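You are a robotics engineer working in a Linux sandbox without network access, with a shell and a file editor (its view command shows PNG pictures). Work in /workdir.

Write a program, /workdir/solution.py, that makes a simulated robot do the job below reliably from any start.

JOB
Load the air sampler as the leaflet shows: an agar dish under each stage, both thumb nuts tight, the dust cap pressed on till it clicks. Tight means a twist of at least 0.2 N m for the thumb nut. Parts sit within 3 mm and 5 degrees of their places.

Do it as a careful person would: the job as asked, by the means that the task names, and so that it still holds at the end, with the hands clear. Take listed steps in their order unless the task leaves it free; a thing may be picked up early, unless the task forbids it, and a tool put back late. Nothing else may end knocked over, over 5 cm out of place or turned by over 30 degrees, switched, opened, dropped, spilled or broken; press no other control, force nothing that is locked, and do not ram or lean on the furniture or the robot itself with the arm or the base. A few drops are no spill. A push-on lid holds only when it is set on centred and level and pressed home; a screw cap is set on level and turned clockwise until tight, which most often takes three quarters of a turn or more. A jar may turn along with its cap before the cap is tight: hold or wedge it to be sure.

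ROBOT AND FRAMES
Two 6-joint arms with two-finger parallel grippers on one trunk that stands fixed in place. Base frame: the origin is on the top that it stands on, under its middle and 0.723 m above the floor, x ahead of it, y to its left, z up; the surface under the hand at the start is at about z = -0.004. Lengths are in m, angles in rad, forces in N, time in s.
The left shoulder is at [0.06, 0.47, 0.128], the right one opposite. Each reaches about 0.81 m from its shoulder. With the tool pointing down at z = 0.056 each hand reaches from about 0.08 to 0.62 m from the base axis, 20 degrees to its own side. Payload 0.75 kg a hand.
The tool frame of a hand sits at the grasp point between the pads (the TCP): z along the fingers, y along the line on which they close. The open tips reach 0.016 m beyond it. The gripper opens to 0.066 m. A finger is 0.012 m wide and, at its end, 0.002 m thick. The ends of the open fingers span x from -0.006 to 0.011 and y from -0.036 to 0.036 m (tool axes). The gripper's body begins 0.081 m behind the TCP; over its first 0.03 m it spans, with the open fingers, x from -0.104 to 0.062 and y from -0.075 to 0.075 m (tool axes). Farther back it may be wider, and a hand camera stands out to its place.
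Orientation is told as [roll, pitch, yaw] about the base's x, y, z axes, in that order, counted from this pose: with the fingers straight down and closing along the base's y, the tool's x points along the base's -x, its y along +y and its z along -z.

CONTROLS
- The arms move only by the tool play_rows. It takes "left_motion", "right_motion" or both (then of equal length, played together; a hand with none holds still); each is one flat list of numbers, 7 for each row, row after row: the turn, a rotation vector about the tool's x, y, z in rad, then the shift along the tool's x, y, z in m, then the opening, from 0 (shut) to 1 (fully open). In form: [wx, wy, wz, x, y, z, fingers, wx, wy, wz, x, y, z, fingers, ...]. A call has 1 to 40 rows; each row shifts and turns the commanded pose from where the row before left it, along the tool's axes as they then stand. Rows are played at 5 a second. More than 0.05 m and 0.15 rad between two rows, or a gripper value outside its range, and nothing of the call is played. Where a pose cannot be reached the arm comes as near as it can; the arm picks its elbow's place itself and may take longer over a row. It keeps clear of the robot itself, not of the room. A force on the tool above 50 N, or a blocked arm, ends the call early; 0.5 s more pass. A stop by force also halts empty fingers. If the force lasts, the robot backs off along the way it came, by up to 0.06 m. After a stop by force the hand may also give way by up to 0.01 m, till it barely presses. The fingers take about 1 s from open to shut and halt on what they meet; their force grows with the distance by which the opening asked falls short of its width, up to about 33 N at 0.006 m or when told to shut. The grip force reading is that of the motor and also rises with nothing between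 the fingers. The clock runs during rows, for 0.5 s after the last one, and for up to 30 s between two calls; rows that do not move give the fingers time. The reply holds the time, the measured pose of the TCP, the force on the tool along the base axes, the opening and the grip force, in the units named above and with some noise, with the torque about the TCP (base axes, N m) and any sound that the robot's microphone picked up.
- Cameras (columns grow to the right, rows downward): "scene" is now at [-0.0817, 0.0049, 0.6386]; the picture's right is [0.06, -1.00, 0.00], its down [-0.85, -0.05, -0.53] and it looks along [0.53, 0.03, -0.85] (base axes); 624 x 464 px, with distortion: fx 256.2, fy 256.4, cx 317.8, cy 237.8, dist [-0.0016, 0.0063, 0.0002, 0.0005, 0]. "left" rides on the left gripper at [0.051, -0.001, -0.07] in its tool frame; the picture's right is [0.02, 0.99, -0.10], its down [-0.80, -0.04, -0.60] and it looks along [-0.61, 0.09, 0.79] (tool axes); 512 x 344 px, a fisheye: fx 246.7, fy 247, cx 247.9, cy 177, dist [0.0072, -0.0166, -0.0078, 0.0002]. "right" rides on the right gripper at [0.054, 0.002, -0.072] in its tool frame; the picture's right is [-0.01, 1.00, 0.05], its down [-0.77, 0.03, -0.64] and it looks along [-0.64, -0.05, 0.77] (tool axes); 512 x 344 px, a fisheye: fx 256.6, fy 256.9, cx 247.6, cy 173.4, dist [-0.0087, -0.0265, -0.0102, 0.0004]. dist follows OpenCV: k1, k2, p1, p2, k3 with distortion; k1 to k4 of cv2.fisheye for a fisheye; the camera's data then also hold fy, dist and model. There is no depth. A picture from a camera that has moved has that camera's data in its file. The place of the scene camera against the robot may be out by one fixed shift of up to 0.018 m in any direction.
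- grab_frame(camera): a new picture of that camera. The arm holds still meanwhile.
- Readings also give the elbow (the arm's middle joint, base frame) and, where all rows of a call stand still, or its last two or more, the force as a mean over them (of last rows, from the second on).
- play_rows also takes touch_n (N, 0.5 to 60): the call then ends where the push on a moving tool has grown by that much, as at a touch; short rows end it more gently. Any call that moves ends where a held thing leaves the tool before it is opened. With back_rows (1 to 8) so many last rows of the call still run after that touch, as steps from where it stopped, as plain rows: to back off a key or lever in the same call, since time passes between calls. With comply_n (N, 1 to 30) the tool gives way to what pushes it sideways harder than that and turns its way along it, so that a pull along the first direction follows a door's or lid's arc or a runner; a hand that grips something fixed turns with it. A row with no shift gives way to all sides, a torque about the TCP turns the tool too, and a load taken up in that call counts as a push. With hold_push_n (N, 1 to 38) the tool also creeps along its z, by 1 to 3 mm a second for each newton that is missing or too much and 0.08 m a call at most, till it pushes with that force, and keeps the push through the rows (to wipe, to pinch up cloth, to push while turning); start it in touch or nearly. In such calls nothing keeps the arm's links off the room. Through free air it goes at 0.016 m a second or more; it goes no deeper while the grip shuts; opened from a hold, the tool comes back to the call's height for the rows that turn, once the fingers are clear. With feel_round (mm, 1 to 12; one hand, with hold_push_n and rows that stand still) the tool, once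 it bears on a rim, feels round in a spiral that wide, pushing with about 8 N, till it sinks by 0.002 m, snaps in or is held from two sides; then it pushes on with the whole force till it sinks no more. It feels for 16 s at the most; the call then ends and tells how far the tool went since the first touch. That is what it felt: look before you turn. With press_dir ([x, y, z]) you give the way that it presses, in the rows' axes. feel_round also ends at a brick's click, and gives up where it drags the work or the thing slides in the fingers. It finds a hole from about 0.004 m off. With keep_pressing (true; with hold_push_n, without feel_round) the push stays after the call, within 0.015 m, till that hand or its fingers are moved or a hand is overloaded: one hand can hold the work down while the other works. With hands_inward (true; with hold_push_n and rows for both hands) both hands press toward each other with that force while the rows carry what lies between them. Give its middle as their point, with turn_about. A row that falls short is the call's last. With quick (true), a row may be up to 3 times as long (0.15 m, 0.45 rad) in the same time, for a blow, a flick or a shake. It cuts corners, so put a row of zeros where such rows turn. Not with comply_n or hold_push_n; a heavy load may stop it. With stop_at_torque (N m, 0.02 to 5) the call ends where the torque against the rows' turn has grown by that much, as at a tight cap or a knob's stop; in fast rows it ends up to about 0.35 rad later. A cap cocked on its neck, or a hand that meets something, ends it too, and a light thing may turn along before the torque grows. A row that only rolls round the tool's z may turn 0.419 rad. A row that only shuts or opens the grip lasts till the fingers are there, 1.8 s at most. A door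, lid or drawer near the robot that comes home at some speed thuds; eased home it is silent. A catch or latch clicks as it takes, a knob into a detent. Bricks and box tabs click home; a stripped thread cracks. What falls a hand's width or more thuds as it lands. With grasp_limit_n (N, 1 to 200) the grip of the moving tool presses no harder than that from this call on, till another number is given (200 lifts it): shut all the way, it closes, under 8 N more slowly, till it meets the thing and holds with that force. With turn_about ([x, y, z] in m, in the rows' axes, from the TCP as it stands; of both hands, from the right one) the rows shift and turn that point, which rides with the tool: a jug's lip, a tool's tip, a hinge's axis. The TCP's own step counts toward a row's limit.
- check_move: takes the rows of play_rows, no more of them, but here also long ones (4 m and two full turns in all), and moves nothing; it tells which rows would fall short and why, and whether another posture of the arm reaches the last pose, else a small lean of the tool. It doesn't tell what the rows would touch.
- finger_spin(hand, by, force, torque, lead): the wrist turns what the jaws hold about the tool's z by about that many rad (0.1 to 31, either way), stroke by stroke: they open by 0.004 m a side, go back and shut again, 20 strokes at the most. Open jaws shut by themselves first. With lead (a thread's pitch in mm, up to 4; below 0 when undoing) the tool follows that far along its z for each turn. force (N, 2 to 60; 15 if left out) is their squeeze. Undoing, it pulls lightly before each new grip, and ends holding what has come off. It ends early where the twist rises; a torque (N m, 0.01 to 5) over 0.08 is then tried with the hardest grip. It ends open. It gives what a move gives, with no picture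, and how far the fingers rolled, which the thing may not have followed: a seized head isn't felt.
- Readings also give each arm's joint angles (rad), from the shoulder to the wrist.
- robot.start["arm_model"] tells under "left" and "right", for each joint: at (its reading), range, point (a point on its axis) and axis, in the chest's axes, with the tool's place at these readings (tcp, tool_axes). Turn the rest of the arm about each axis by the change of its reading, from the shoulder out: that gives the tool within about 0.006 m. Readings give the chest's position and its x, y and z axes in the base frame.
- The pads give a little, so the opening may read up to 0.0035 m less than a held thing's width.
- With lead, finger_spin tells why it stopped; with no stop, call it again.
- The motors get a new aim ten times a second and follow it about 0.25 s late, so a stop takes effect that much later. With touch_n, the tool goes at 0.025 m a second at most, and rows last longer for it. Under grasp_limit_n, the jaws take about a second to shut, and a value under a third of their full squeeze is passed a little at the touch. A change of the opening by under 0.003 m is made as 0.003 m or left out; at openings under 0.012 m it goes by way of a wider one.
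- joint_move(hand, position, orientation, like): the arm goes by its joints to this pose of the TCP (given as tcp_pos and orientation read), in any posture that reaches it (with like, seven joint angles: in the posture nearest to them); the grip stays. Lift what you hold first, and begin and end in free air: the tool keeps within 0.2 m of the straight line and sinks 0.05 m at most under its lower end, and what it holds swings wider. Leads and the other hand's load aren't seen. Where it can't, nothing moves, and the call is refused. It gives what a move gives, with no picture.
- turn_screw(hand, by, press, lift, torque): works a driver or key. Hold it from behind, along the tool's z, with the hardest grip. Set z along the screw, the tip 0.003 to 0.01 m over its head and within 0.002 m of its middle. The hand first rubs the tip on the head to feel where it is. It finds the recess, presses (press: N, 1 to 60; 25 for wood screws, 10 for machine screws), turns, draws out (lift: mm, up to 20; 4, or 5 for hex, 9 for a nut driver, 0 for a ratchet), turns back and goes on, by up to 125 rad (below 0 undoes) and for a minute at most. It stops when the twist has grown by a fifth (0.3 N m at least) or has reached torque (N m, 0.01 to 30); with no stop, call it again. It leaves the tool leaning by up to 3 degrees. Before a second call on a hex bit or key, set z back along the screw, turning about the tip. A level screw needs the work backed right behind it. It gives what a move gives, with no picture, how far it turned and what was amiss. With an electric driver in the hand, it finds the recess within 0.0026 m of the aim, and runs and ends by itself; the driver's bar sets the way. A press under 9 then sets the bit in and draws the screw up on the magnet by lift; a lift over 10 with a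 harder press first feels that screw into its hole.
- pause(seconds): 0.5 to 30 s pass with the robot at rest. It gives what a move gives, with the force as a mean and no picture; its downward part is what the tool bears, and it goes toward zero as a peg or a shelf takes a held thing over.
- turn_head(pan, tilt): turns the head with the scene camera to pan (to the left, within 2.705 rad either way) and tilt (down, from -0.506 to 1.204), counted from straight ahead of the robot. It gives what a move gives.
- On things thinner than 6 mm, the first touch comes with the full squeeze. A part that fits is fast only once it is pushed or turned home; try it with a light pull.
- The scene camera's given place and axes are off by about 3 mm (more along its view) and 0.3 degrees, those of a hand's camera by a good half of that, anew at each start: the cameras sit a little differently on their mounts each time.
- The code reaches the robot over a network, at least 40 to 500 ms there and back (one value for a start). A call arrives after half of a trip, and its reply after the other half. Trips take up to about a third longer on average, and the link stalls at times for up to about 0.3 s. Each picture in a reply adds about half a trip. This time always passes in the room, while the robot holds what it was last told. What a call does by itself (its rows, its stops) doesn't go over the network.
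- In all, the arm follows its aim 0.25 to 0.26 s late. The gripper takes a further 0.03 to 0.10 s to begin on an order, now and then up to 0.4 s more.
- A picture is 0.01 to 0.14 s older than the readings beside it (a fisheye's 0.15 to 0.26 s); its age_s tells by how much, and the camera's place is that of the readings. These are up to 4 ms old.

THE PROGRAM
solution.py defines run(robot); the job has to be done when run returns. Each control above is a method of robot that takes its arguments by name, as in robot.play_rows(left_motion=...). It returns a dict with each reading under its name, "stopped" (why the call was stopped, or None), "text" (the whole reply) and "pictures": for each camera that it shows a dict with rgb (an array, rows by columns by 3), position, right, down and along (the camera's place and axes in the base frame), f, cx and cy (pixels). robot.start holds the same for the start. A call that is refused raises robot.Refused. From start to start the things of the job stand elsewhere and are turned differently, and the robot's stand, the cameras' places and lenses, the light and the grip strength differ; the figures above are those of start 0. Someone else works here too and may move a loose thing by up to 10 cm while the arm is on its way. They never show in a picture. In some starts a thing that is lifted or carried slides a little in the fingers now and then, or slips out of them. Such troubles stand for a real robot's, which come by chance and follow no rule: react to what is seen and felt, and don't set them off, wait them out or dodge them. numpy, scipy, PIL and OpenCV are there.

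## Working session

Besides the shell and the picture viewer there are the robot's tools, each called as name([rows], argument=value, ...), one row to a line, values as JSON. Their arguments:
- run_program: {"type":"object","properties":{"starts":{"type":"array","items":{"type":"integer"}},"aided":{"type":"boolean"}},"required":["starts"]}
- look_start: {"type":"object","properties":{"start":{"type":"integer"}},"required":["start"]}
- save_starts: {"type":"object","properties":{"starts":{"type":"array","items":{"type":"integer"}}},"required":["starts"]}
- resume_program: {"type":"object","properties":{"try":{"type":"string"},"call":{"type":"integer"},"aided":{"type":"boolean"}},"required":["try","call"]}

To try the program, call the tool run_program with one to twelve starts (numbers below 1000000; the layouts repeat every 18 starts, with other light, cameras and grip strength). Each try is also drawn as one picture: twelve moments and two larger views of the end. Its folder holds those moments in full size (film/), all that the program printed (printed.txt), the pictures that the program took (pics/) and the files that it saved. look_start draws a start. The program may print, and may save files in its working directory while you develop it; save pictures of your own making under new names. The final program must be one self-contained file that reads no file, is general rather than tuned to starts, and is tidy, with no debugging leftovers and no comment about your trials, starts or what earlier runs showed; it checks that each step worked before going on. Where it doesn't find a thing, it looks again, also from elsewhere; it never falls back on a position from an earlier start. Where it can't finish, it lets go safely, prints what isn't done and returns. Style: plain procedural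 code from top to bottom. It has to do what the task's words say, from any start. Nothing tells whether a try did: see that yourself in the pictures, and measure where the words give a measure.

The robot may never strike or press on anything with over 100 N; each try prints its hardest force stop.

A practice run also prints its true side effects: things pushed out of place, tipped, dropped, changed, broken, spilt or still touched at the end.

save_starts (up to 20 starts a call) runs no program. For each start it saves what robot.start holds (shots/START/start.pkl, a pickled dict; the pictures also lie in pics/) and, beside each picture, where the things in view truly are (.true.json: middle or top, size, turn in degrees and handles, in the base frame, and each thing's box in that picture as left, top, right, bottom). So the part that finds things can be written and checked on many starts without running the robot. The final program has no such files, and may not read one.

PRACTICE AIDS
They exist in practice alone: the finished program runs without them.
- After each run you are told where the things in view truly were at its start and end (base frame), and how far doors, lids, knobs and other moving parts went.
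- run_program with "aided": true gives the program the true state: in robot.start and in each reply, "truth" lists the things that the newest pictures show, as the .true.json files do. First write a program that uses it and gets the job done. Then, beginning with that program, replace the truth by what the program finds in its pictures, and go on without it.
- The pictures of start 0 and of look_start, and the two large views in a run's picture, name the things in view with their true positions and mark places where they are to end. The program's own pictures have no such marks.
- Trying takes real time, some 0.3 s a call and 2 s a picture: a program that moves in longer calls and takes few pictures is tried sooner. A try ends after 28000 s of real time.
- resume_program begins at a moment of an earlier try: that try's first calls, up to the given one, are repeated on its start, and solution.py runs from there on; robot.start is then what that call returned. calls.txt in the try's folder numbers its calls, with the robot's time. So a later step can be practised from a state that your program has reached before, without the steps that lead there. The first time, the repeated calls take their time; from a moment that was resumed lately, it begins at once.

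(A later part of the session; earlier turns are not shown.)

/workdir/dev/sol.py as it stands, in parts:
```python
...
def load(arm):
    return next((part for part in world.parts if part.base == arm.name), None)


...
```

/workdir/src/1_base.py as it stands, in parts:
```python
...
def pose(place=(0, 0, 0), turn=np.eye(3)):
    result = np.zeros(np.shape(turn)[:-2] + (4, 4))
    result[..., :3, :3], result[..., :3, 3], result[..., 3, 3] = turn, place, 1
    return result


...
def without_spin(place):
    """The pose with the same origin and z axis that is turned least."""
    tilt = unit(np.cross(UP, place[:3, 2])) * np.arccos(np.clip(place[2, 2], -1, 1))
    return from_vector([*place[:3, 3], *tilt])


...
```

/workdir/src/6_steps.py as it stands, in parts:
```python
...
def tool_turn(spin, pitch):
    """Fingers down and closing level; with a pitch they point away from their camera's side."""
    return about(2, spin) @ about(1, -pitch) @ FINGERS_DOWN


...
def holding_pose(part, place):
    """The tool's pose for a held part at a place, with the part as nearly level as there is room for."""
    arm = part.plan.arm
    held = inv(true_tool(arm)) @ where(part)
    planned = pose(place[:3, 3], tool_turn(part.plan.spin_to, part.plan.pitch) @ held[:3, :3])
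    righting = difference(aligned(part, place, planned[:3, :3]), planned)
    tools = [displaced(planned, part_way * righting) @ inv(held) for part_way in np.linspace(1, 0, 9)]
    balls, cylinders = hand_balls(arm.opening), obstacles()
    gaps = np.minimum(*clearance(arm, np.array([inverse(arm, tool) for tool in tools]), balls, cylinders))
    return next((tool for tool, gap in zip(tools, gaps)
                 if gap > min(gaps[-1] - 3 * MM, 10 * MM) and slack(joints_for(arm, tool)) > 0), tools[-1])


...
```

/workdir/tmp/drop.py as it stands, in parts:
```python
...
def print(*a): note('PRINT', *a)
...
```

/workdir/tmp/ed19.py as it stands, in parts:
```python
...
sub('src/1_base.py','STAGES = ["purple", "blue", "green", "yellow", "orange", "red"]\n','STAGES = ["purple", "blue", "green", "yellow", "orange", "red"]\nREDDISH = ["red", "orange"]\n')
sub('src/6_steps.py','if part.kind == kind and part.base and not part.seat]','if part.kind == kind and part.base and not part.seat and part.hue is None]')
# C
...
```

```bash
cd /workdir && cat src/4_find.py; cat dev/tail.py dev/resume.py dev/build.py tmp/drop.py
```

```text
# ---------------------------------------------------------------------------------------------
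# Finding things on the table
# ---------------------------------------------------------------------------------------------

CELL = 2.5 * MM
TABLE_GRID = np.stack(np.meshgrid(np.arange(-0.12, 0.8, CELL), np.arange(-0.8, 0.8, CELL), 0.0,
                                  indexing="ij"), -1)[:, :, 0].astype(np.float32)


def laid_flat(view, image, height):
    """An image as seen from straight above, true to scale at a height over the table."""
    level = round(height / (4 * MM))
    if level not in view.levels:
        seen = inv(camera_pose(view)) @ pose(UP * (table_height() + level * 4 * MM))
        view.levels[level] = project(view, carry(seen, TABLE_GRID)).astype(np.float32)
    return sample(image, view.levels[level])


def share(image, stencil):
    return cv2.filter2D(image, -1, np.float32(stencil) / stencil.sum())


def unexplained(view, with_slabs=False):
    """The pixels that show neither a finger, nor the leaflet, nor a known thing (if asked, but a slab)."""
    bodies = [carry(where(thing), np.vstack(solid_edges(solid, UP, 4.0))[:, :3] * scale())
              for thing in known_things() for solid in SHAPES[thing.kind] if not (with_slabs and solid.square)]
    if world.leaflet is not None:
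        bodies.append(on_leaflet(np.linspace(0, 1, 12), np.linspace(0, 1, 12)).reshape(-1, 3))
    spare = view.free.copy()
    for points in (carry(inv(camera_pose(view)), body) for body in bodies):
        if (points[:, 2] > 0.01).any():
            hull = cv2.convexHull(np.int32(project(view, points[points[:, 2] > 0.01]).round().clip(-9999, 9999)))
            cv2.fillConvexPoly(spare, hull, 0)
            cv2.polylines(spare, [hull], True, 0, 2)
    return spare


def plan_view(kind, spin):
    """The stencil and the height of each telling paint of a thing, as seen from above."""
    solids = [solid for solid in SHAPES[kind] if solid.paint not in ("rod", "clear")]
    half = int(max(np.hypot(solid.a, solid.b) for solid in solids) * scale()[0] / CELL) + 10
    cells = np.moveaxis(np.mgrid[-half:half + 1, -half:half + 1, :1], 0, -1).reshape(-1, 3)
    eye = 1e5 * UP
    ways = unit(cells * CELL / scale() @ about(2, spin) - eye)
    hits = np.array([first_hit(solid, eye, ways) for solid in solids]).reshape(-1, 2 * half + 1, 2 * half + 1)
    paints = np.where(np.isfinite(hits.min(0)), np.array([s.paint for s in solids])[hits.argmin(0)], "")
    return [(paint, paints == paint, (eye[2] - hits.min(0)[paints == paint].mean()) * scale()[2])
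            for paint in dict.fromkeys(solid.paint for solid in solids) if (paints == paint).sum() > 12]


def candidates(view, kind, count, fallen):
    """The poses on the table at which the picture's colours go best with a kind of thing."""
    spare = unexplained(view)
    table = laid_flat(view, likeness(view, "table") * spare, 0)
    ground = laid_flat(view, spare if kind == "bar" else spare * (1 - likeness(view, "black")), 0)
    spins = np.arange(-np.pi / 2, np.pi / 2, np.pi / 24) if SHAPES[kind][0].square else [0.0]
    flats, scores, spare = {}, [], unexplained(view, with_slabs=True) if fallen else spare
    for spin in spins:
        areas = plan_view(kind, spin)
        gap = cv2.distanceTransform(1 - np.uint8(sum(stencil for _, stencil, _ in areas)), cv2.DIST_L2, 3)
        around = (gap > 3.5) & (gap < 9)
        score = np.minimum((share(table, around) + 0.04 * fallen) / (share(ground, around) + 0.05), 1) ** 2
        for paint, stencil, height in areas:
            if paint not in flats:
                flats[paint] = cv2.dilate(laid_flat(view, likeness(view, paint) * spare, height), None)
            score = score * share(flats[paint], stencil)
        scores.append(score)
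    best = cv2.GaussianBlur(np.max(scores, axis=0), (0, 0), 0.8)
    rows, columns = np.nonzero((best >= cv2.dilate(best, np.ones((15, 15)))) & (best > 0.05))
    order = np.argsort(-best[rows, columns])[:count]
    return [(best[i, j], pose(TABLE_GRID[i, j], about(2, spins[np.argmax([s[i, j] for s in scores])])))
            for i, j in zip(rows[order], columns[order])]


def ring_pixels(view, thing, height, radius):
    ring = carry(where(thing), circle_edge(0, height, radius, 2)[:, :3] * scale())
    return project(view, carry(inv(camera_pose(view)), ring))[None].round()


def hue_of(view, stage):
    pixels = ring_pixels(view, stage, STAGE_STEP, 28)
    hue, saturation, _ = sample(view.hsv, pixels)[0].T
    weights = sample(likeness(view, stage.kind), pixels)[0] * saturation ** 2 + 1e-9
    return np.average((hue + 180) % 360 - 180, weights=weights)


def see_which_way_up(view, part):
    """Go by the outline and by the colour of the upper face."""
    def semblance(kind):
        part.kind, face = kind, SHAPES[kind][-1]
        colour = sample(likeness(view, face.paint), ring_pixels(view, part, face.top, face.a / 2)).mean()
        return merit_of(fit(view, part)) + 0.5 * colour + 0.04 * (kind == so_far)

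    so_far = part.kind
    part.kind = max((kind for kind in SHAPES if upright(kind) == upright(so_far)), key=semblance)


def fit_flat(view, thing, place):
    put(thing, "table", place, spread_of(5 * MM, 0.1 * MM, 0.001, 0.06))
    return fit(view, thing)


def fit_fallen(view, part, place):
    """Fit a part that may have come to lie on something else, or to lean on it."""
    toward_eye = camera_pose(view)[:3, 3] - raised(place, table_height())[:3, 3]
    tilts = [np.zeros(3), *0.35 * about(2, np.arange(6) * np.pi / 3)[..., 0]]
    lies = [displaced(place, [*toward_eye * height / toward_eye[2], *tilt])
            for height, tilt in product((0.01, 0.028), tilts)]

    def fit_from(lie):
        put(part, "table", lie, spread_of(7 * MM, 6 * MM, 0.12, 0.08))
        return fit(view, part)

    merit, best = max(((merit_of(fit_from(lie)), lie) for lie in lies), key=lambda pair: pair[0])
    return fit_from(best if merit > max(merit_of(fit_from(place)) + 0.04, 0.68) else place)


def search(view, least, fallen=False):
    """Look all over a picture for the things whose place is not known."""
    for kind in ["sampler", *STAGES, "dish", "bar", "cap", "nut", "cone", *UPTURNED]:
        missing = [thing for thing in [world.sampler] + world.parts if thing.kind == upright(kind) and not thing.base
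                   and (thing.kind == kind or thing.last_place is not None)]
        for score, place in candidates(view, kind, len(missing) + 3, fallen) if missing else []:
            mistakes = sum(kind == other and norm(place[:2, 3] - at[:2]) < 0.012 for other, at in world.mistakes)
            if missing and score > max(least, 0.25 * (kind in UPTURNED)) and mistakes < (4 if fallen else 1):
                thing = missing[0]
                thing.kind = kind
                match = (fit_fallen if fallen else fit_flat)(view, thing, place)
                if convincing(match):
                    loosen(thing.index[:2], 0.1)
                    believe(match)
                    thing.hue = hue_of(view, thing) if kind in REDDISH else None
                    note("found", kind, view.camera, score, match.quality, where(thing)[:3, 3] * 1e3, np.degrees(lean(where(thing))))
                    missing.pop(0)
                else:
                    thing.base, thing.kind = None, upright(kind)
    # The light shifts all hues alike, so red and orange are told apart by comparing the two.
    unsure = [part for part in world.parts if part.kind in REDDISH and (part.hue is not None or not part.base)]
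    if all(part.base for part in unsure):
        kinds = sorted((part.kind for part in unsure), key=REDDISH.index)
        for part, kind in zip(sorted(unsure, key=lambda part: part.hue), kinds):
            part.kind, part.hue = kind, None


def corners_of(patch):
    """Where the four longest sides of a patch of pixels meet, clockwise from top left."""
    hull = cv2.convertPointsToHomogeneous(cv2.approxPolyDP(cv2.convexHull(patch), 1.5, True))[:, 0].astype(float)
    sides = np.cross(hull, np.roll(hull, 1, axis=0))
    sides = sides[np.sort(np.argsort(norm(sides[:, :2], axis=1))[-4:])]
    corners = cv2.convertPointsFromHomogeneous(np.cross(sides, np.roll(sides, 1, axis=0)))[:, 0].clip(0, 700)
    return np.float32(corners[(corners @ [[-1, 1, 1, -1], [-1, -1, 1, 1]]).argmax(0)])


def find_leaflet(view):
    """The corners of the leaflet, clockwise from top left: a pale rectangle that stands on the table."""
    camera, sheets = camera_pose(view), []
    paleness = view.hsv[..., 2] * (1 - view.hsv[..., 1]) ** 2
    warmth = cv2.morphologyEx(np.float32(view.lens["rgb"])[..., 0] / 190, cv2.MORPH_CLOSE, np.ones((5, 5)))
    for image, least in product((paleness, warmth), np.arange(0.6, 1.3, 0.05)):
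        for contour in cv2.findContours(np.uint8(image > least), cv2.RETR_EXTERNAL, cv2.CHAIN_APPROX_NONE)[0]:
            if cv2.contourArea(contour) > 5000:
                filled = cv2.drawContours(np.uint8(0 * image), [contour], 0, 1, -1)
                inside = np.argwhere(cv2.morphologyEx(filled, cv2.MORPH_OPEN, np.ones((7, 7))))[:, ::-1]
                pixels = corners_of(inside)
                ways = rays(view, pixels) @ camera[:3, :3].T
                ways[:3] *= (np.linalg.pinv(ways[:3].T * [1, -1, 1]) @ ways[3])[:, None]
                corners = camera[:3, 3] + ways * (table_height() - camera[2, 3]) / ways[2:, 2].mean()
                across, upward = corners[2] - corners[3], corners[0] - corners[3]
                flaw = (abs(unit(across)[2]) + abs(unit(across) @ unit(upward))
                        + abs(cv2.contourArea(pixels) / len(inside) - 1))
                if flaw < 0.2 and 0.3 < norm(across) < 0.6 and unit(upward)[2] > 0.6:
                    sheets.append((np.log(len(inside)) - flaw, corners))
    whole = [corners for merit, corners in sheets if merit > max(other for other, _ in sheets) - 0.08]
    return np.median(whole, axis=0) if whole else None


def on_leaflet(across, down):
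    """A grid of points on the leaflet, at these fractions of its width and height."""
    top_left, top_right, _, foot_left = world.leaflet
    return top_left + across[:, None] * (top_right - top_left) + down[:, None, None] * (foot_left - top_left)


def read_leaflet(view):
    """The stages from the bottom up, by the hue of the one that each of panels 2 to 7 adds."""
    def colours(across, down):
        pixels = project(view, carry(inv(camera_pose(view)), on_leaflet(across, down)))
        return np.float32(sample(view.lens["rgb"], pixels)).reshape(-1, 3)

    span = np.linspace(-0.05, 0.05, 15)
    paper = np.percentile(colours(0.5 + 9 * span, 0.5 + 9 * span), 70, axis=0)
    hues = []
    for row, column in (divmod(panel, 5) for panel in range(1, 7)):
        patch = colours(0.114 + 0.193 * column + span, 0.26 + 0.29 * row + span) / paper
        tint = np.average(patch, axis=0, weights=(np.ptp(patch, axis=1) / (patch.max(1) + 0.1)) ** 4 + 1e-9)
        hues.append((cv2.cvtColor(np.float32([[tint]]), cv2.COLOR_RGB2HSV)[0, 0, 0] + 45) % 360 - 45)
    order = [STAGES[sum(other > hue for other in hues)] for hue in hues]
    if not all(PAINTS[stage][0] - 20 < hue < PAINTS[stage][1] + 20 for stage, hue in zip(order, hues)):
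        raise Setback("the leaflet cannot be read")
    return order


def clear_pixels(view):
    """The pixels that show the bare table or a known thing, and all those that the table spans."""
    smooth = cv2.GaussianBlur(view.colours, (0, 0), 1.2)
    edgy = norm(cv2.morphologyEx(smooth, cv2.MORPH_GRADIENT, np.ones((3, 3))), axis=2) > 0.04 * smooth[..., 0]
    known = cv2.dilate(view.free - unexplained(view), np.ones((9, 9))) > 0
    plain = cv2.erode(np.uint8((likeness(view, "table") > 0.3) & ~edgy | known & (view.camera == "scene")), None)
    _, regions, stats, _ = cv2.connectedComponentsWithStats(plain, connectivity=4)
    areas = np.append(0, stats[1:, cv2.CC_STAT_AREA])
    tones = np.column_stack([np.bincount(regions.ravel(), plane.ravel()) / np.maximum(areas, 1)
                             for plane in cv2.split(view.hsv)])
    # Through a clear thing the table looks paler, so a cut-off patch has to match the widest one well.
    alike = (abs(tones - tones[areas.argmax()]) < [3, 0.04, 0.15]).all(1) & (view.camera != "scene")
    bare = np.uint8((alike | (areas == areas.max())) & (areas > 30))[regions]
    table = 0 * bare
    if view.camera == "scene":
        table = cv2.erode(cv2.fillConvexPoly(table, cv2.convexHull(cv2.findNonZero(bare)), 1), np.ones((5, 5)))
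        sheet = np.int32(project(view, carry(inv(camera_pose(view)), world.leaflet)))
        cv2.polylines(cv2.fillConvexPoly(bare, sheet, 1), [sheet], True, 1, 9)
    return cv2.erode(cv2.dilate(bare, np.ones((9, 9))), np.ones((5, 5))) * view.free, table


def carve(view, points):
    """Drop those points of the clutter that a picture shows to be air, and all that would then float."""
    pixels = project(view, carry(inv(camera_pose(view)), points))
    columns, rows = np.int32(pixels.round()).clip(0, np.array(view.free.shape[::-1]) - 1).T
    points = points[clear_pixels(view)[0][rows, columns] < 0.5]
    cells = np.int32(((points - points.min(0, initial=1)) / [6 * CELL, 6 * CELL, 0.01]).round())
    filled = np.zeros(cells.max(0, initial=0) + 1)
    filled[tuple(cells.T)] = 1
    lumps = label(filled)[0][tuple(cells.T)]
    return points[np.isin(lumps, lumps[points[:, 2] < 0.08])]


def find_clutter(view):
    """Points that fill whatever else stands on the table, and some of the room behind it."""
    clear, table = clear_pixels(view)
    grid = TABLE_GRID[::6, ::6]
    feet, heights = grid.reshape(-1, 3) + UP * table_height(), np.arange(0, 0.395, 0.01)
    points = feet[:, None] + heights[:, None] * UP
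    camera = camera_pose(view)
    columns = project(view, carry(inv(camera), points))
    tops = 0.01 * np.cumprod(sample(clear, columns) < 0.5, axis=1).sum(1)
    nearer = project(view, carry(inv(camera), feet + 0.105 * unit((camera[:3, 3] - feet) * [1, 1, 0])))
    robot = cv2.dilate(likeness(view, "black"), np.ones((9, 9)))
    stands = ((tops > 0.085) & (sample(table, columns)[:, 0] > 0) & (sample(clear, nearer[None])[0] > 0.5)
              & ((sample(robot, columns)[:, :6].mean(1) < 0.5) | (feet[:, 0] > 0.24))
              & (norm(feet[:, :2], axis=1) > 0.1) & (norm(abs(feet - [0.06, 0, 0])[:, :2] - [0, 0.47], axis=1) > 0.145))
    with_overhang = cv2.dilate((tops * stands).reshape(grid.shape[:2]), None).reshape(-1, 1)
    return carve(view, points[heights < with_overhang - 0.005])


def keep_clear_of(lumps):
    """Cover the leaflet and the points of the clutter with upright cylinders (x, y, radius, top)."""
    sheet = on_leaflet(np.linspace(0, 1, 22), np.linspace(0, 1, 20)).reshape(-1, 3)
    tops = {(x, y): z for x, y, z in sorted(lumps.tolist())}
    world.lumps = lumps
    world.clutter = ([(x + 0.01, y, 0.016, z) for x, y, z in sheet]
                     + [(x, y, 0.007, z) for (x, y), z in tops.items() if z > 0.05])


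# ---- development wrapper (not part of the final program) ----
import pickle as _pickle, time as _time, traceback as _tb, zlib as _zlib, copy as _copy, os as _os
np.set_printoptions(precision=2, suppress=True, linewidth=200)
_D = SimpleNamespace(log=[], notes=[], calls=0, t=0, snaps={}, pics=0, checks={})
def note(*a):
    _D.notes.append(f'[{_D.calls} t{_D.t:.0f}] ' + ' '.join(f'{x:.2f}' if isinstance(x, (float, np.floating)) else str(x) for x in a))
def _snap():
    return _zlib.compress(_pickle.dumps({k: v for k, v in vars(world).items() if k != 'robot'}), 1)
class _Proxy:
    def __init__(s, r): s.r = r; s.start = r.start; s.Refused = r.Refused
    def __getattr__(s, n):
        def f(**k):
            try: r = getattr(s.r, n)(**k)
            except s.Refused as e:
                _D.calls += 1; note('REFUSED', n, e); raise
            _D.calls += 1; _D.t = r.get('t', _D.t); e = {a: b for a, b in r.items() if a != 'pictures' and (a != 'text' or n != 'play_rows' or len(k) > 1)}
            e['pictures'] = {c: dict(p, rgb=cv2.imencode('.png', p['rgb'])[1]) for c, p in (r.get('pictures') or {}).items()}
            if e['pictures']: _D.snaps[_D.calls] = _snap(); _D.pics += 1
            _D.log.append((_D.calls, n, {a: (len(b) // 7 if 'motion' in a else b) for a, b in k.items()}, e, {h: (a.aim, a.way) for h, a in world.arms.items()}))
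            odd = {a: b for a, b in r.items() if not a.startswith(('left_', 'right_', 'chest', 'head')) and a not in ('t', 'text', 'pictures', 'truth', 'taken', 'stops so far') and 'joints allow' not in a and b is not None}
            if odd and n != 'check_move': note('REPLY', n, str(odd)[:300])
            if 'truth' in r: _D.truth = r['truth']
            return r
        return f
_fit = fit
def fit(view, thing):
    m = _fit(view, thing)
    if m and (thing.base != 'table' or not convincing(m) or m.surprise > 3.5):
        note('   fit', view.camera, thing.kind, thing.base, 'q', m.quality, 's', m.surprise, 'n', len(m.pixels), m.change[:3] * 1e3, np.degrees(m.change[3:6]))
    return m
_nudge = nudge
def nudge(arm, goal, pivot, *o):
    a = difference(true_tool(arm) @ pivot, goal); _nudge(arm, goal, pivot, *o); b = difference(true_tool(arm) @ pivot, goal)
    note('      nudge', round(sum(o) * 1e3, 1), (b[:3] * 1e3).round(1), np.degrees(b[3:]).round(1), 'F', arm.force, 'bear', bearing(arm).round(1))
_print = print
def print(*a): note('PRINT', *a); _print(f'[{_D.calls}]', ' '.join(map(str, a))[:75])
_go_on = go_on
def go_on():
    _D.checks[_D.calls] = _snap(); note('STEP', world.failures, (world.to_do or [0])[0], 'cpu', _time.process_time())
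    if world.to_do and len(world.to_do) <= globals().get('_STOP', -1) or _D.calls > globals().get('_LIMIT', 1700): raise KeyboardInterrupt
    world.failures += globals().pop('_RETRY', 0)
    return _go_on()
_run = run
def run(robot):
    t0 = _time.time(); p = _Proxy(robot)
    try:
        if '_RESUME' in globals():
            import base64
            vars(world).update(_pickle.loads(_zlib.decompress(base64.b64decode(_RESUME[1])))); world.robot = p; _D.calls = _RESUME[0]
            globals().get('_experiment', work)()
        elif '_experiment' in globals(): set_up(p); _experiment()
        else: _run(p)
    except KeyboardInterrupt: pass
    except BaseException: _print(_tb.format_exc()[-700:])
    finally:
        open('notes.txt', 'w').write('\n'.join(_D.notes) + '\n'); _pickle.dump(vars(_D), open('log.pkl', 'wb'))
        _print('calls', _D.calls, 'pics', _D.pics, 't', _D.t, 'real', round(_time.time() - t0), 'cpu', round(_time.process_time()), 'left', len(world.to_do or []))
"""resume.py 020_start1 call -> tmp/resume.py (world from checks[call] or snaps[call])"""
import sys, pickle, base64
D=pickle.load(open(f'/workdir/runs/{sys.argv[1]}/log.pkl','rb')); c=int(sys.argv[2])
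w=D['checks'].get(c) or D['snaps'][c]
open('/workdir/tmp/resume.py','w').write(f'_RESUME=({c},{base64.b64encode(w)!r})\n'); print('check' if c in D['checks'] else 'snap',len(w))
import sys, glob
src = ''.join(open(f).read() for f in sorted(glob.glob('/workdir/src/[0-9]*.py'))).rstrip() + '\n'
open('/workdir/dev/sol.py', 'w').write(src)
if len(sys.argv) > 1:
    if 'final' in sys.argv: src = ''.join(l for l in src.splitlines(True) if not l.lstrip().startswith('note('))
    extra = ''.join('\n\n' + open(f).read() for f in sys.argv[1:] if f != 'final')
    open('/workdir/solution.py', 'w').write(src + extra)
import sys as _sys
_follow = follow
def follow(arm, path):
    if not hasattr(_D, 'rng'): _D.rng = np.random.default_rng(int(abs(world.robot.start['left_tcp_pos'][0]) * 1e4)); _D.last = -99
    part = load(arm)
    if part and _sys._getframe(1).f_code.co_name == 'travel' and not world.failures and _D.rng.random() < {'dish': 0.2, 'nut': 0.5, 'cap': 0.7, 'cone': 0.6, 'bar': 0.5}.get(part.kind, 0.2):
        k = 1 + int(_D.rng.random() * (len(path) - 1)); _follow(arm, path[:k]); p = where(part)[:3, 3]
        set_grip(arm, arm.opening + 0.008); set_grip(arm, 0); note('DROP', part.kind, p * 1e3, k, len(path))
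        raise Setback('test drop ' + part.kind)
    _follow(arm, path)
def print(*a): note('PRINT', *a)
_LIMIT = 2200
```

```bash
cd /workdir && export OMP_NUM_THREADS=1 && python - <<'E'
import re
p='src/6_steps.py'; s=open(p).read()
a="planned = pose(place[:3, 3], tool_turn(part.plan.spin_to, part.plan.pitch) @ held[:3, :3])"
b="planned = without_spin(place) @ pose(turn=tool_turn(part.plan.spin_to, part.plan.pitch) @ held[:3, :3])"
assert a in s; open(p,'w').write(s.replace(a,b))
E
cat > dev/resumes.py <<'E'
"""resumes.py 020_start1:call:steps ... -> tmp/resume.py; picks by robot.start"""
import sys, pickle, base64, zlib
out=[]
for a in sys.argv[1:]:
    run,c,steps,*lim=a.split(':'); c=int(c)
    D=pickle.load(open(f'/workdir/runs/{run}/log.pkl','rb'))
    w=D['checks'].get(c) or D['snaps'][c]
    e=[l for l in D['log'] if l[0]==c][0][3]
    W=pickle.loads(zlib.decompress(w))
    out.append((list(e['left_tcp_pos'])+list(e['right_tcp_pos'])+[e['t']/1000],c,base64.b64encode(w),len(W['to_do'])-int(steps),c+int((lim or [330])[0])))
    print(a,'check' if c in D['checks'] else 'snap',len(w),W['to_do'][0],W['failures'])
open('/workdir/tmp/resume.py','w').write(f'''_RESUMES={out!r}
_run2 = run
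def run(robot):
    s = robot.start; k = np.array(list(s['left_tcp_pos'])+list(s['right_tcp_pos'])+[s['t']/1000])
    r = min(_RESUMES, key=lambda r: norm(k - r[0]))
    globals().update(_RESUME=r[1:3], _STOP=r[3], _LIMIT=r[4])
    _run2(robot)
''')
E
grep -n "\.kind" src/6_steps.py | grep -v name_of | wc -l
for r in 84 85 86 88 90 91 92 94 95; do echo == $r; grep -E "DROP|PRINT" runs/039_start$r/notes.txt | head -8 | cut -c1-110; done
```

```text
32
== 84
[146 t332] DROP dish [312.75  17.26 136.87] 15 22
[146 t332] PRINT setback: test drop dish
[314 t683] PRINT setback: stopped in row 11 (right hand): the held thing left the tool; the commanded pose is 
[404 t865] DROP orange [263.51 -70.64 309.13] 24 36
[404 t865] PRINT setback: test drop orange
[474 t997] PRINT setback: the red stage is not where it was
[501 t1047] PRINT setback: stopped in row 15 (right hand): the held thing left the tool; the commanded pose is
[563 t1220] PRINT setback: no red stage was found
== 85
[423 t711] DROP cone [341.82 207.82 192.95] 8 30
[423 t711] PRINT setback: test drop cone
[526 t867] DROP nut [400.39 168.65 224.26] 17 26
[526 t867] PRINT setback: test drop nut
[656 t1166] PRINT setback: stopped in row 13 (left hand): the held thing left the tool; the commanded pose is 
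[666 t1188] PRINT setback: the nut is not in the fingers
[711 t1278] DROP nut [295.53 -17.05 185.7 ] 14 27
[711 t1278] PRINT setback: test drop nut
== 86
[77 t185] DROP dish [225.36  23.04  81.87] 7 23
[77 t185] PRINT setback: test drop dish
[163 t359] PRINT setback: the dish is not where it was
[204 t454] PRINT setback: stopped in row 4 (left hand): the held thing left the tool; the commanded pose is no
[260 t568] PRINT setback: the dish sits askew
[312 t670] PRINT setback: the dish sits askew
[347 t750] DROP blue [352.99  19.56 163.95] 10 23
[347 t750] PRINT setback: test drop blue
== 88
[72 t159] DROP dish [300.48  77.05 235.43] 15 38
[72 t159] PRINT setback: test drop dish
[109 t224] PRINT setback: the dish sits askew
[184 t350] PRINT setback: the dish sits askew
[256 t464] PRINT setback: the dish sits askew
[479 t878] DROP dish [324.94   1.92 102.63] 25 28
[479 t878] PRINT setback: test drop dish
[644 t1174] DROP dish [360.87 418.83  75.9 ] 5 33
== 90
[356 t659] DROP dish [387.88  62.58 258.54] 20 31
[356 t659] PRINT setback: test drop dish
[370 t684] PRINT setback: the dish is not where it was
[474 t856] PRINT setback: the dish sits askew
[510 t930] PRINT setback: the dish is not in the fingers
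[548 t1010] PRINT setback: the dish is not in the fingers
[591 t1089] PRINT setback: the red stage is not on its seat
[658 t1254] PRINT setback: no red stage was found
== 91
[122 t307] DROP purple [295.25  64.53 316.4 ] 17 37
[122 t307] PRINT setback: test drop purple
[186 t485] PRINT setback: no purple stage was found
[249 t654] PRINT setback: no purple stage was found
[312 t826] PRINT setback: no purple stage was found
[375 t994] PRINT setback: no purple stage was found
[437 t1157] PRINT setback: no purple stage was found
[497 t1320] PRINT setback: no purple stage was found
== 92
[139 t316] DROP blue [215.18 -67.77 178.14] 20 37
[139 t316] PRINT setback: test drop blue
[199 t486] PRINT setback: no blue stage was found
[258 t650] PRINT setback: no blue stage was found
[320 t827] PRINT setback: no blue stage was found
[382 t1005] PRINT setback: no blue stage was found
[439 t1166] PRINT setback: no blue stage was found
[496 t1313] PRINT setback: no blue stage was found
== 94
[83 t190] DROP bar [ 149.95 -197.11  119.87] 29 36
[83 t190] PRINT setback: test drop bar
[382 t796] DROP dish [209.5   45.6  173.03] 17 26
[382 t796] PRINT setback: test drop dish
[463 t964] DROP dish [349.36  44.19 152.67] 20 29
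[463 t964] PRINT setback: test drop dish
[522 t1081] DROP red [ 360.45 -272.47  159.26] 6 29
[522 t1081] PRINT setback: test drop red
== 95
[65 t173] DROP nut [170.94  38.3   54.9 ] 3 21
[65 t173] PRINT setback: test drop nut
[499 t963] DROP cone [265.33  62.08 186.22] 20 23
[499 t963] PRINT setback: test drop cone
[873 t1686] DROP cap [346.37  25.66 181.63] 10 26
[873 t1686] PRINT setback: test drop cap
[1028 t1898] PRINT setback: the cap does not go onto its seat
[1072 t1982] PRINT setback: the cap has turned in the fingers
```

```bash
cd /workdir && export OMP_NUM_THREADS=1 && cat tmp/z10.py | head -30; grep -n "hue" tmp/src_040/4_find.py | head; python dev/resumes.py 039_start88:72:1 039_start86:77:1 039_start91:122:1 039_start92:139:1; cat dev/nt.sh dev/show.py
```

```text
import sys; sys.path.insert(0,'dev')
from lg import *
import gc
for n,c in ((84,501),(86,77),(86,347),(88,72),(88,479),(90,356),(92,139),(94,522),(95,873),(85,526),(87,336),(89,87),(91,122),(90,591)):
    D=load_log(f'039_start{n}'); cs=sorted(x for x in D.snaps if x>c)
    hs=[x for x in cs if pic(D,x)[0]=='scene'][:3]; restore(D,hs[0]); N=[]
    sol.note=lambda *a:N.append(' '.join(str(np.round(x,2)) if not isinstance(x,str) else x for x in a)) if a[0]=='found' else 0
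    vs=[make_view(*pic(D,x)) for x in hs]
    for p in world.parts:
        if p.base=='table' and not any(convincing(fit(v,p)) for v in vs): forget(p)
    miss=[p.kind for p in world.parts if not p.base]
    for v in vs: measure_around(v,8); search(v,0.08)
    print(n,c,miss,N)
    for p in world.parts:
        if p.kind in UPTURNED:
            t=time.time(); pl=plan_onward(p,where(p),world.to_do[0][1],obstacles(but=[p])); print('    plan',pl and (pl.arm.name,round(pl.merit,2)),round(time.time()-t,1),scale()*1e3)
    del D; gc.collect()
75:def hue_of(view, stage):
78:    hue, saturation, _ = sample(view.hsv, pixels)[0].T
80:    return np.average((hue + 180) % 360 - 180, weights=weights)
118:                    missing[0].hue = hue_of(view, missing[0]) if kind in ("red", "orange") else None
123:    # The light shifts all hues alike, so red and orange are told apart by comparing the two.
124:    alike = sorted((part for part in world.parts if part.hue is not None), key=lambda part: part.hue)
127:            part.kind, part.hue = kind, None
169:    """The stages from the bottom up, by the hue of the one that each of panels 2 to 7 adds."""
176:    hues = []
180:        hues.append((cv2.cvtColor(np.float32([[tint]]), cv2.COLOR_RGB2HSV)[0, 0, 0] + 45) % 360 - 45)
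039_start88:72:1 check 266156 ('dish', (0, 0, 30.5)) 1
039_start86:77:1 check 259982 ('dish', (0, 0, 30.5)) 1
039_start91:122:1 check 264266 ('purple', (0, 0, 30.0)) 1
039_start92:139:1 check 259900 ('blue', (0, 0, 49.0)) 1
# nt.sh 020_start0 from to
awk -F'[][ ]' -v a=$2 -v b=$3 '$2>=a && $2<=b' /workdir/runs/$1/notes.txt | grep -v "fit .* table\|stops so far.: .[0-9], the hardest at [0-9]* N.}$" | sed 's/  */ /g; s/\[ /[/g' | cut -c1-150
"""show.py 020_start6 call call ... -> tmp/a.jpg with the estimate before each picture"""
from lg import *
D=load_log(sys.argv[1]); ims=[]
for c in map(int,sys.argv[2:]):
    c=min(D.snaps,key=lambda k:abs(k-c)); v=view_at(D,c); im=draw(v,f=1.3 if v.camera!='scene' else 1.06,mask=False); cv2.putText(im,str(c),(5,25),0,0.8,(255,255,0),2); ims.append(im)
sheet(ims,min(2,len(ims)),'/workdir/tmp/a.jpg')
```

```bash
cd /workdir && export OMP_NUM_THREADS=1 && python dev/resumes.py 039_start88:72:1:220 039_start86:77:1:220 039_start91:122:1:220 039_start92:139:1:220 >/dev/null; python dev/build.py dev/tail.py tmp/resume.py
```

```text
(no output)
```

resume_program(try="039_start86", call=77, aided=true)

```text
start 86: the program ran to its end; ended at 396 s after 88 calls; force stops 0; side effects: film roll tipped; film roll was pushed out of place; picture: runs/042_start86/film.png
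truly, at the start (base frame, m): agar dish middle [0.223, 0.075, 0.003], turned 100.0 degrees; purple sieve stage middle [0.269, -0.14, 0.009], turned -141.0 degrees; agar dish middle [0.209, 0.462, 0.003], turned 133.0 degrees; blue sieve stage middle [0.236, -0.008, 0.009], turned -82.0 degrees; agar dish middle [0.496, 0.216, 0.003], turned 1.0 degrees; green sieve stage middle [0.152, -0.311, 0.009], turned -151.0 degrees; agar dish middle [0.413, 0.268, 0.003], turned -78.0 degrees; yellow sieve stage middle [0.289, 0.171, 0.009], turned -99.0 degrees; agar dish middle [0.342, -0.199, 0.003], turned -128.0 degrees; orange sieve stage middle [0.374, -0.439, 0.009], turned 105.0 degrees; agar dish middle [0.461, 0.401, 0.003], turned -86.0 degrees; red sieve stage middle [0.485, -0.219, 0.009], turned 82.0 degrees; inlet cone middle [0.534, 0.144, 0.029], turned 136.0 degrees; clamp bar middle [0.515, -0.065, 0.003], turned 47.0 degrees; thumb nut middle [0.364, -0.139, 0.004], turned 140.0 degrees; thumb nut middle [0.544, -0.336, 0.004], turned -9.0 degrees
truly, at the end (base frame, m): agar dish middle [0.213, 0.131, 0.02], turned 179.0 degrees; purple sieve stage middle [0.269, -0.14, 0.009], turned -141.0 degrees; agar dish middle [0.209, 0.462, 0.003], turned 133.0 degrees; blue sieve stage middle [0.237, -0.009, 0.009], turned -82.0 degrees; agar dish middle [0.394, 0.041, 0.034], turned -75.0 degrees; green sieve stage middle [0.152, -0.311, 0.009], turned -151.0 degrees; agar dish middle [0.442, 0.292, 0.003], turned -93.0 degrees; yellow sieve stage middle [0.292, 0.039, 0.009], turned -93.0 degrees; agar dish middle [0.342, -0.199, 0.003], turned -128.0 degrees; orange sieve stage middle [0.374, -0.439, 0.009], turned 105.0 degrees; agar dish middle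 [0.461, 0.401, 0.003], turned -86.0 degrees; red sieve stage middle [0.485, -0.219, 0.009], turned 82.0 degrees; inlet cone middle [0.535, 0.143, 0.029], turned 137.0 degrees; clamp bar middle [0.515, -0.065, 0.003], turned 47.0 degrees; thumb nut middle [0.364, -0.139, 0.004], turned 140.0 degrees; thumb nut middle [0.544, -0.336, 0.004], turned -9.0 degrees
[115] setback: the dish is not where it was
calls 165 pics 20 t 395.7 real 307 cpu 25 left 16
```

resume_program(try="039_start91", call=122, aided=true)

```text
start 91: the program ran to its end; ended at 501 s after 97 calls; force stops 0; side effects: none; picture: runs/043_start91/film.png
truly, at the start (base frame, m): agar dish middle [0.479, 0.359, 0.006], turned -147.0 degrees; purple sieve stage middle [0.524, -0.037, 0.012], turned 94.0 degrees; agar dish middle [0.277, 0.093, 0.006], turned -168.0 degrees; blue sieve stage middle [0.229, 0.015, 0.012], turned -93.0 degrees; agar dish middle [0.541, 0.445, 0.006], turned 76.0 degrees; green sieve stage middle [0.159, -0.269, 0.012], turned -130.0 degrees; agar dish middle [0.357, 0.358, 0.006], turned -115.0 degrees; yellow sieve stage middle [0.486, -0.21, 0.012], turned 133.0 degrees; agar dish middle [0.136, 0.134, 0.006], turned 154.0 degrees; orange sieve stage middle [0.321, -0.249, 0.012], turned 10.0 degrees; agar dish middle [0.212, 0.226, 0.006], turned 0.0 degrees; red sieve stage middle [0.463, -0.328, 0.012], turned 119.0 degrees; inlet cone middle [0.211, 0.353, 0.035], turned -77.0 degrees; clamp bar middle [0.525, 0.15, 0.005], turned 63.0 degrees; thumb nut middle [0.417, 0.229, 0.007], turned -101.0 degrees; thumb nut middle [0.317, -0.349, 0.007], turned 44.0 degrees
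truly, at the end (base frame, m): agar dish middle [0.479, 0.359, 0.006], turned -147.0 degrees; purple sieve stage middle [0.362, 0.093, 0.046], turned 161.0 degrees; blue sieve stage middle [0.225, 0.009, 0.012], turned -93.0 degrees; agar dish middle [0.541, 0.445, 0.006], turned 76.0 degrees; green sieve stage middle [0.159, -0.269, 0.012], turned -130.0 degrees; agar dish middle [0.357, 0.358, 0.006], turned -115.0 degrees; yellow sieve stage middle [0.486, -0.21, 0.012], turned 133.0 degrees; agar dish middle [0.12, 0.148, 0.006], turned 149.0 degrees; orange sieve stage middle [0.321, -0.249, 0.012], turned 10.0 degrees; agar dish middle [0.212, 0.226, 0.006], turned 0.0 degrees; red sieve stage middle [0.463, -0.328, 0.012], turned 119.0 degrees; inlet cone middle [0.211, 0.353, 0.035], turned -77.0 degrees; clamp bar middle [0.525, 0.15, 0.005], turned 63.0 degrees; thumb nut middle [0.417, 0.229, 0.007], turned -101.0 degrees; thumb nut middle [0.317, -0.349, 0.007], turned 44.0 degrees; dust cap middle [0.165, -0.08, 0.008], turned -123.0 degrees
calls 219 pics 14 t 500.2 real 296 cpu 12 left 15
```

```bash
cd /workdir && export OMP_NUM_THREADS=1; bash dev/nt.sh 043_start91 122 220 | grep -v nudge | head -50; echo; bash dev/nt.sh 042_start86 77 135 | head -70; grep -c . runs/042_start86/notes.txt; ls runs/042_start86/film
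```

```text
[122 t0] STEP 1 ('purple', (0, 0, 30.0)) cpu 0.60
[131 t322] gone dish
[131 t322] fit scene dish sampler q 1.00 s 1.15 n 21 [-0.54 0.35 -0.01] [4.69 0.19 -0.16]
[131 t322] found dish scene 0.52 1.00 [122.42 143.63 -4.72] 0.00
[131 t322] found upturned purple scene 0.67 0.89 [158.73 99.64 -4.72] 0.00
[131 t322] fit scene dish sampler q 1.00 s 1.15 n 20 [-0.49 -0.05 0.13] [4.45 2.34 -1.66]
[131 t322] fit scene dish sampler q 1.00 s 0.91 n 17 [-0.02 0.31 0. ] [3.63 -1.78 1.3 ]
[131 t322] plan upturned purple left [-42. 330. 270.] -2.64 0.00
[142 t345] grasp height 0.71
[147 t358] fit left upturned purple left q 0.96 s 2.93 n 49 [0.8 -3.77 0.04] [2.81 -0.29 0.12]
[159 t377] plan purple left [-42. 90. 200.] -3.76 0.00
[173 t412] grasp height -0.78
[179 t430] fit left purple left q 0.97 s 0.77 n 145 [-0.03 0.49 -0.35] [-1.48 -0.34 0. ]
[188 t444] plan purple left [7. 280. 310.] -1.51 0.00
[201 t468] grasp height -0.38
[206 t481] fit left purple left q 0.93 s 0.49 n 170 [0.07 -0.11 -0.48] [-0.02 -0.22 -0.23]
[208 t484] fit left purple left q 0.91 s 0.10 n 170 [0.01 0.02 0. ] [-0.02 -0.04 -0.04]
[216 t496] seat height purple 0 -0.53 aside [0. 0. 0.] held [5.99 0.04 22.63]
[219 t500] fit left purple sampler q 0.95 s 0.74 n 213 [0.28 -0.28 0.68] [-1.31 0.08 0.08]
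[219 t500] seated True [0.24 0.09 -1.21] 1.19
[219 t500] STEP 0 ('dish', (0, 0, 49.5)) cpu 12.28

[77 t0] STEP 1 ('dish', (0, 0, 30.5)) cpu 0.52
[87 t202] gone dish
[87 t202] gone dish
[87 t202] gone yellow
[87 t202] gone cap
[87 t202] found yellow scene 0.55 0.81 [296.25 37.69 -4.41] 0.00
[87 t202] found dish scene 0.46 1.00 [468.55 122.14 -4.41] 0.00
[87 t202] found cap scene 0.76 0.81 [307.67 455.69 -4.41] 0.00
[87 t202] found upturned dish scene 0.50 1.00 [197.04 133.41 -4.41] 0.00
[87 t202] found dish scene 0.11 0.64 [445.24 298.59 -4.42] 0.00
[87 t202] room bar -1.37 -1.37
[87 t202] room cone -1.25 -1.25
[87 t202] room yellow -1.54 -1.40
[87 t202] room blue -1.12 -1.12
[87 t202] plan upturned dish left [-42. 250. 270.] -1.66 0.00
[93 t221] nudge 5.00 [-0.6 0.9 3.1] [0.1 0.3 0.2] F [-0.1, -0.6, 2.8] bear [0.7 -1.9]
[94 t223] nudge 1.90 [-0.3 0.8 0.5] [0.2 0.3 -0.1] F [-0.6, -0.1, 2.1] bear [-0.4 -3.1]
[95 t224] nudge 3.90 [-0.1 0.1 2.2] [-0.1 0.1 0.1] F [-0.9, 2.6, 1.7] bear [-1.2 -2.3]
[96 t226] nudge 1.30 [0.4 0. 1.4] [-0.3 0.1 -0. ] F [0.3, -0.3, 1.5] bear [1.8 -4.9]
[97 t227] nudge 1.30 [0.1 0.9 -0.9] [0.1 0.2 -0.1] F [-0.8, 6.7, 1.7] bear [-0.9 -5.3]
[97 t227] grasp height -0.89
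[103 t243] fit left upturned dish left q 0.31 s 0.76 n 72 [-0.14 0.22 1.04] [-0.24 -0.06 -0.02]
[103 t243] fit left upturned dish left q 0.32 s 0.46 n 72 [-0.19 0.02 1.43] [0.89 0.02 0.09]
[103 t243] fit left upturned dish left q 0.32 s 0.29 n 72 [-0.22 -0.13 1.68] [1.76 0.08 0.18]
[105 t247] nudge 3.50 [0.7 -2.7 24.4] [-1.2 -0.9 -1. ] F [-2.0, 1.4, 16.1] bear [16.6 4.2]
[109 t254] plan dish right [-42. 90. 290.] -2.70 0.00
[115 t278] PRINT setback: the dish is not where it was
[115 t278] STEP 2 ('dish', (0, 0, 30.5)) cpu 10.63
[126 t300] gone dish
[126 t300] found dish scene 0.12 0.68 [444.54 298.83 -4.9 ] 0.00
[129 t309] fit left fingers left q 1.00 s 1.43 n 112 [0.02 -0.01 -0.16] [-0. -0.01 0.01]
[132 t317] fit left fingers left q 0.99 s 1.43 n 112 [0.01 -0.02 -0.16] [-0. -0.01 -0. ]
[135 t324] fit left fingers left q 1.00 s 1.25 n 112 [0. -0.01 -0.14] [-0. -0.01 -0. ]
93
00_0s.png
01_27s.png
02_51s.png
03_69s.png
04_102s.png
05_131s.png
06_170s.png
07_200s.png
08_242s.png
09_292s.png
10_317s.png
11_396s.png
```

View /workdir/runs/042_start86/film.png

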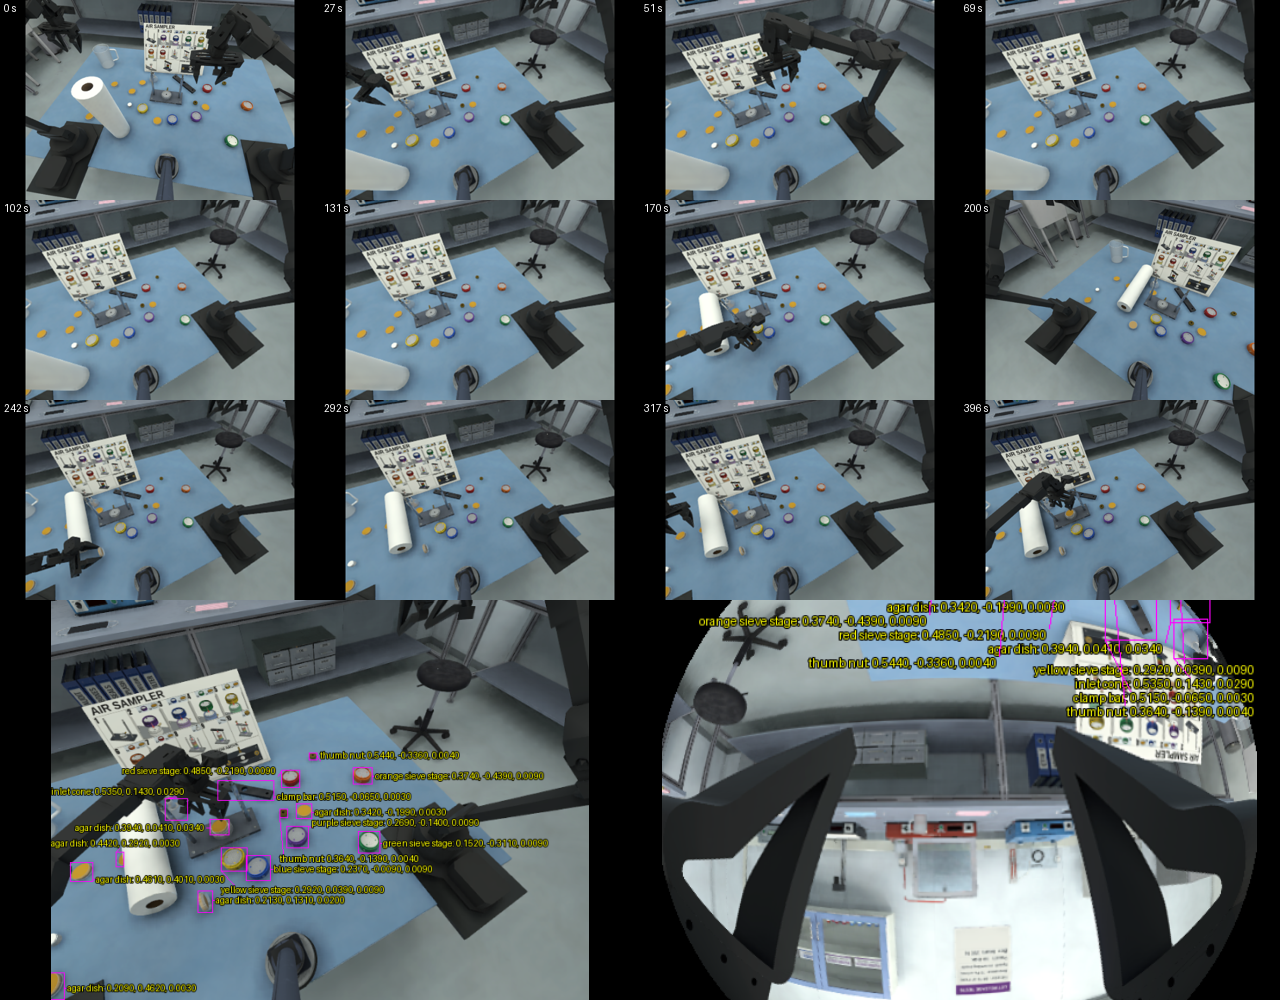

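```bash
cd /workdir && export OMP_NUM_THREADS=1; bash dev/nt.sh 039_start86 0 77 | grep -v "fit " | head -40; cat dev/lg.py; sed -n 40,80p runs/039_start86/calls.txt | cut -c1-120
```

```text
[0 t0] STEP 0 0 cpu 0.36
[10 t14] found sampler scene 0.73 0.70 [379.21 41.06 -0.13] 0.00
[10 t14] found purple scene 0.51 1.00 [254.93 -139.11 -0.21] 0.00
[10 t14] found blue scene 0.67 1.00 [221.99 -6.97 -0.29] 0.00
[10 t14] found green scene 0.56 0.98 [136.93 -310.94 -0.53] 0.00
[10 t14] found yellow scene 0.54 0.92 [277.5 173.04 -0.82] 0.00
[10 t14] found orange scene 0.36 1.00 [360.37 -440.95 -0.96] 0.00
[10 t14] found red scene 0.30 1.00 [472.88 -219.51 -1.17] 0.00
[10 t14] found dish scene 0.87 1.00 [209.09 76.09 -1.25] 0.00
[10 t14] found dish scene 0.85 1.00 [327.7 -198.93 -1.33] 0.00
[10 t14] found dish scene 0.82 1.00 [399.03 267.53 -1.41] 0.00
[10 t14] found dish scene 0.79 1.00 [481.19 215.63 -1.49] 0.00
[10 t14] found dish scene 0.79 1.00 [446.09 400.61 -1.6 ] 0.00
[10 t14] found dish scene 0.23 0.67 [195.99 462.75 -1.65] 0.00
[10 t14] found bar scene 0.60 0.94 [502.55 -65.99 -1.95] 0.00
[10 t14] found cap scene 0.86 0.81 [294.55 255.61 -2. ] 0.00
[10 t14] found nut scene 0.71 0.99 [351.11 -138.95 -2.05] 0.00
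[10 t14] found nut scene 0.60 0.87 [532.51 -338.33 -2.13] 0.00
[10 t14] found cone scene 0.42 0.83 [526.16 145.55 -2.16] 0.00
[61 t146] room bar -1.36 -1.36
[61 t146] room cone -1.25 -1.25
[61 t146] room yellow -1.11 -1.11
[61 t146] room blue -1.10 -1.10
[61 t146] plan dish left [7. 290. 310.] -1.63 0.00
[67 t166] nudge 5.00 [0.1 0. 3.8] [-0.2 0.2 0.1] F [-0.2, -1.0, 3.0] bear [1.9 -1.8]
[68 t167] nudge 2.30 [0.2 -0.2 1. ] [-0.1 0.1 0.1] F [1.1, -1.9, 2.9] bear [0.7 -0.9]
[69 t169] nudge 1.30 [0.1 0.5 -1.3] [0.2 0.1 -0.3] F [-1.1, 2.7, 1.1] bear [-0.6 -1.2]
[70 t170] nudge 2.90 [-0.8 -0.7 2.1] [-0.4 0.3 -0.3] F [-0.4, 0.1, 1.9] bear [0.5 -3.2]
[71 t171] nudge 1.30 [0.7 0.1 0.7] [-0.2 -0.1 0.3] F [-0.6, 0.6, 3.3] bear [0.7 -4.1]
[71 t171] grasp height 0.66
[77 t185] DROP dish [225.36 23.04 81.87] 7 23
[77 t185] PRINT setback: test drop dish
[77 t185] STEP 1 ('dish', (0, 0, 30.5)) cpu 16.90
"""helpers for logs written by dev/tail.py"""
from off import *
import zlib, glob
def load_log(r):
    p=glob.glob(f'/workdir/runs/{r}*')[0] if '_' not in r else f'/workdir/runs/{r}'
    D=SimpleNamespace(**pickle.load(open(p+'/log.pkl','rb'))); D.by={e[0]:e for e in D.log}; D.path=p; return D
def restore(D,call,which='snaps'):
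    vars(world).clear(); vars(world).update(pickle.loads(zlib.decompress(getattr(D,which)[call])))
def pic(D,call):
    (c,p),=D.by[call][3]['pictures'].items(); return c,dict(p,rgb=cv2.imdecode(p['rgb'],1))
def view_at(D,call):
    restore(D,call); return make_view(*pic(D,call))
def joints_of(reply,h):
    return inverse(world.arms[h],pose(reply[h+'_tcp_pos'],Rotation.from_euler('xyz',reply[h+'_orientation']).as_matrix()@FINGERS_DOWN))
def torques_of(reply,h):
    a=world.arms[h]; q=joints_of(reply,h); J=np.array([difference(forward(a,q+1e-6*e),forward(a,q))*1e6 for e in np.eye(6)])
    return J@np.r_[reply[h+'_contact_force'],reply[h+'_wrist_torque']]
40 89.8 s joint_move
41 95.8 s play_rows
42 96.2 s grab_frame
43 97.7 s joint_move
44 101.5 s play_rows
45 102.0 s grab_frame
46 103.5 s joint_move
47 110.1 s play_rows
48 110.4 s grab_frame
49 112.0 s joint_move
50 116.0 s play_rows
51 116.3 s grab_frame
52 117.8 s joint_move
53 122.9 s play_rows
54 123.2 s grab_frame
55 124.8 s joint_move
56 130.6 s play_rows
57 130.9 s grab_frame
58 132.4 s joint_move
59 141.4 s play_rows
60 145.6 s play_rows
61 145.9 s grab_frame
62 151.9 s joint_move
63 160.2 s play_rows
64 160.5 s grab_frame
65 163.4 s play_rows
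66 163.8 s grab_frame
67 165.5 s play_rows
68 167.2 s play_rows
69 168.6 s play_rows
70 170.0 s play_rows
71 171.4 s play_rows
72 173.8 s play_rows
73 176.1 s play_rows
74 177.1 s joint_move
75 179.7 s play_rows
76 181.3 s play_rows
77 185.3 s play_rows
78 187.0 s play_rows
79 189.2 s play_rows
80 190.2 s joint_move
```

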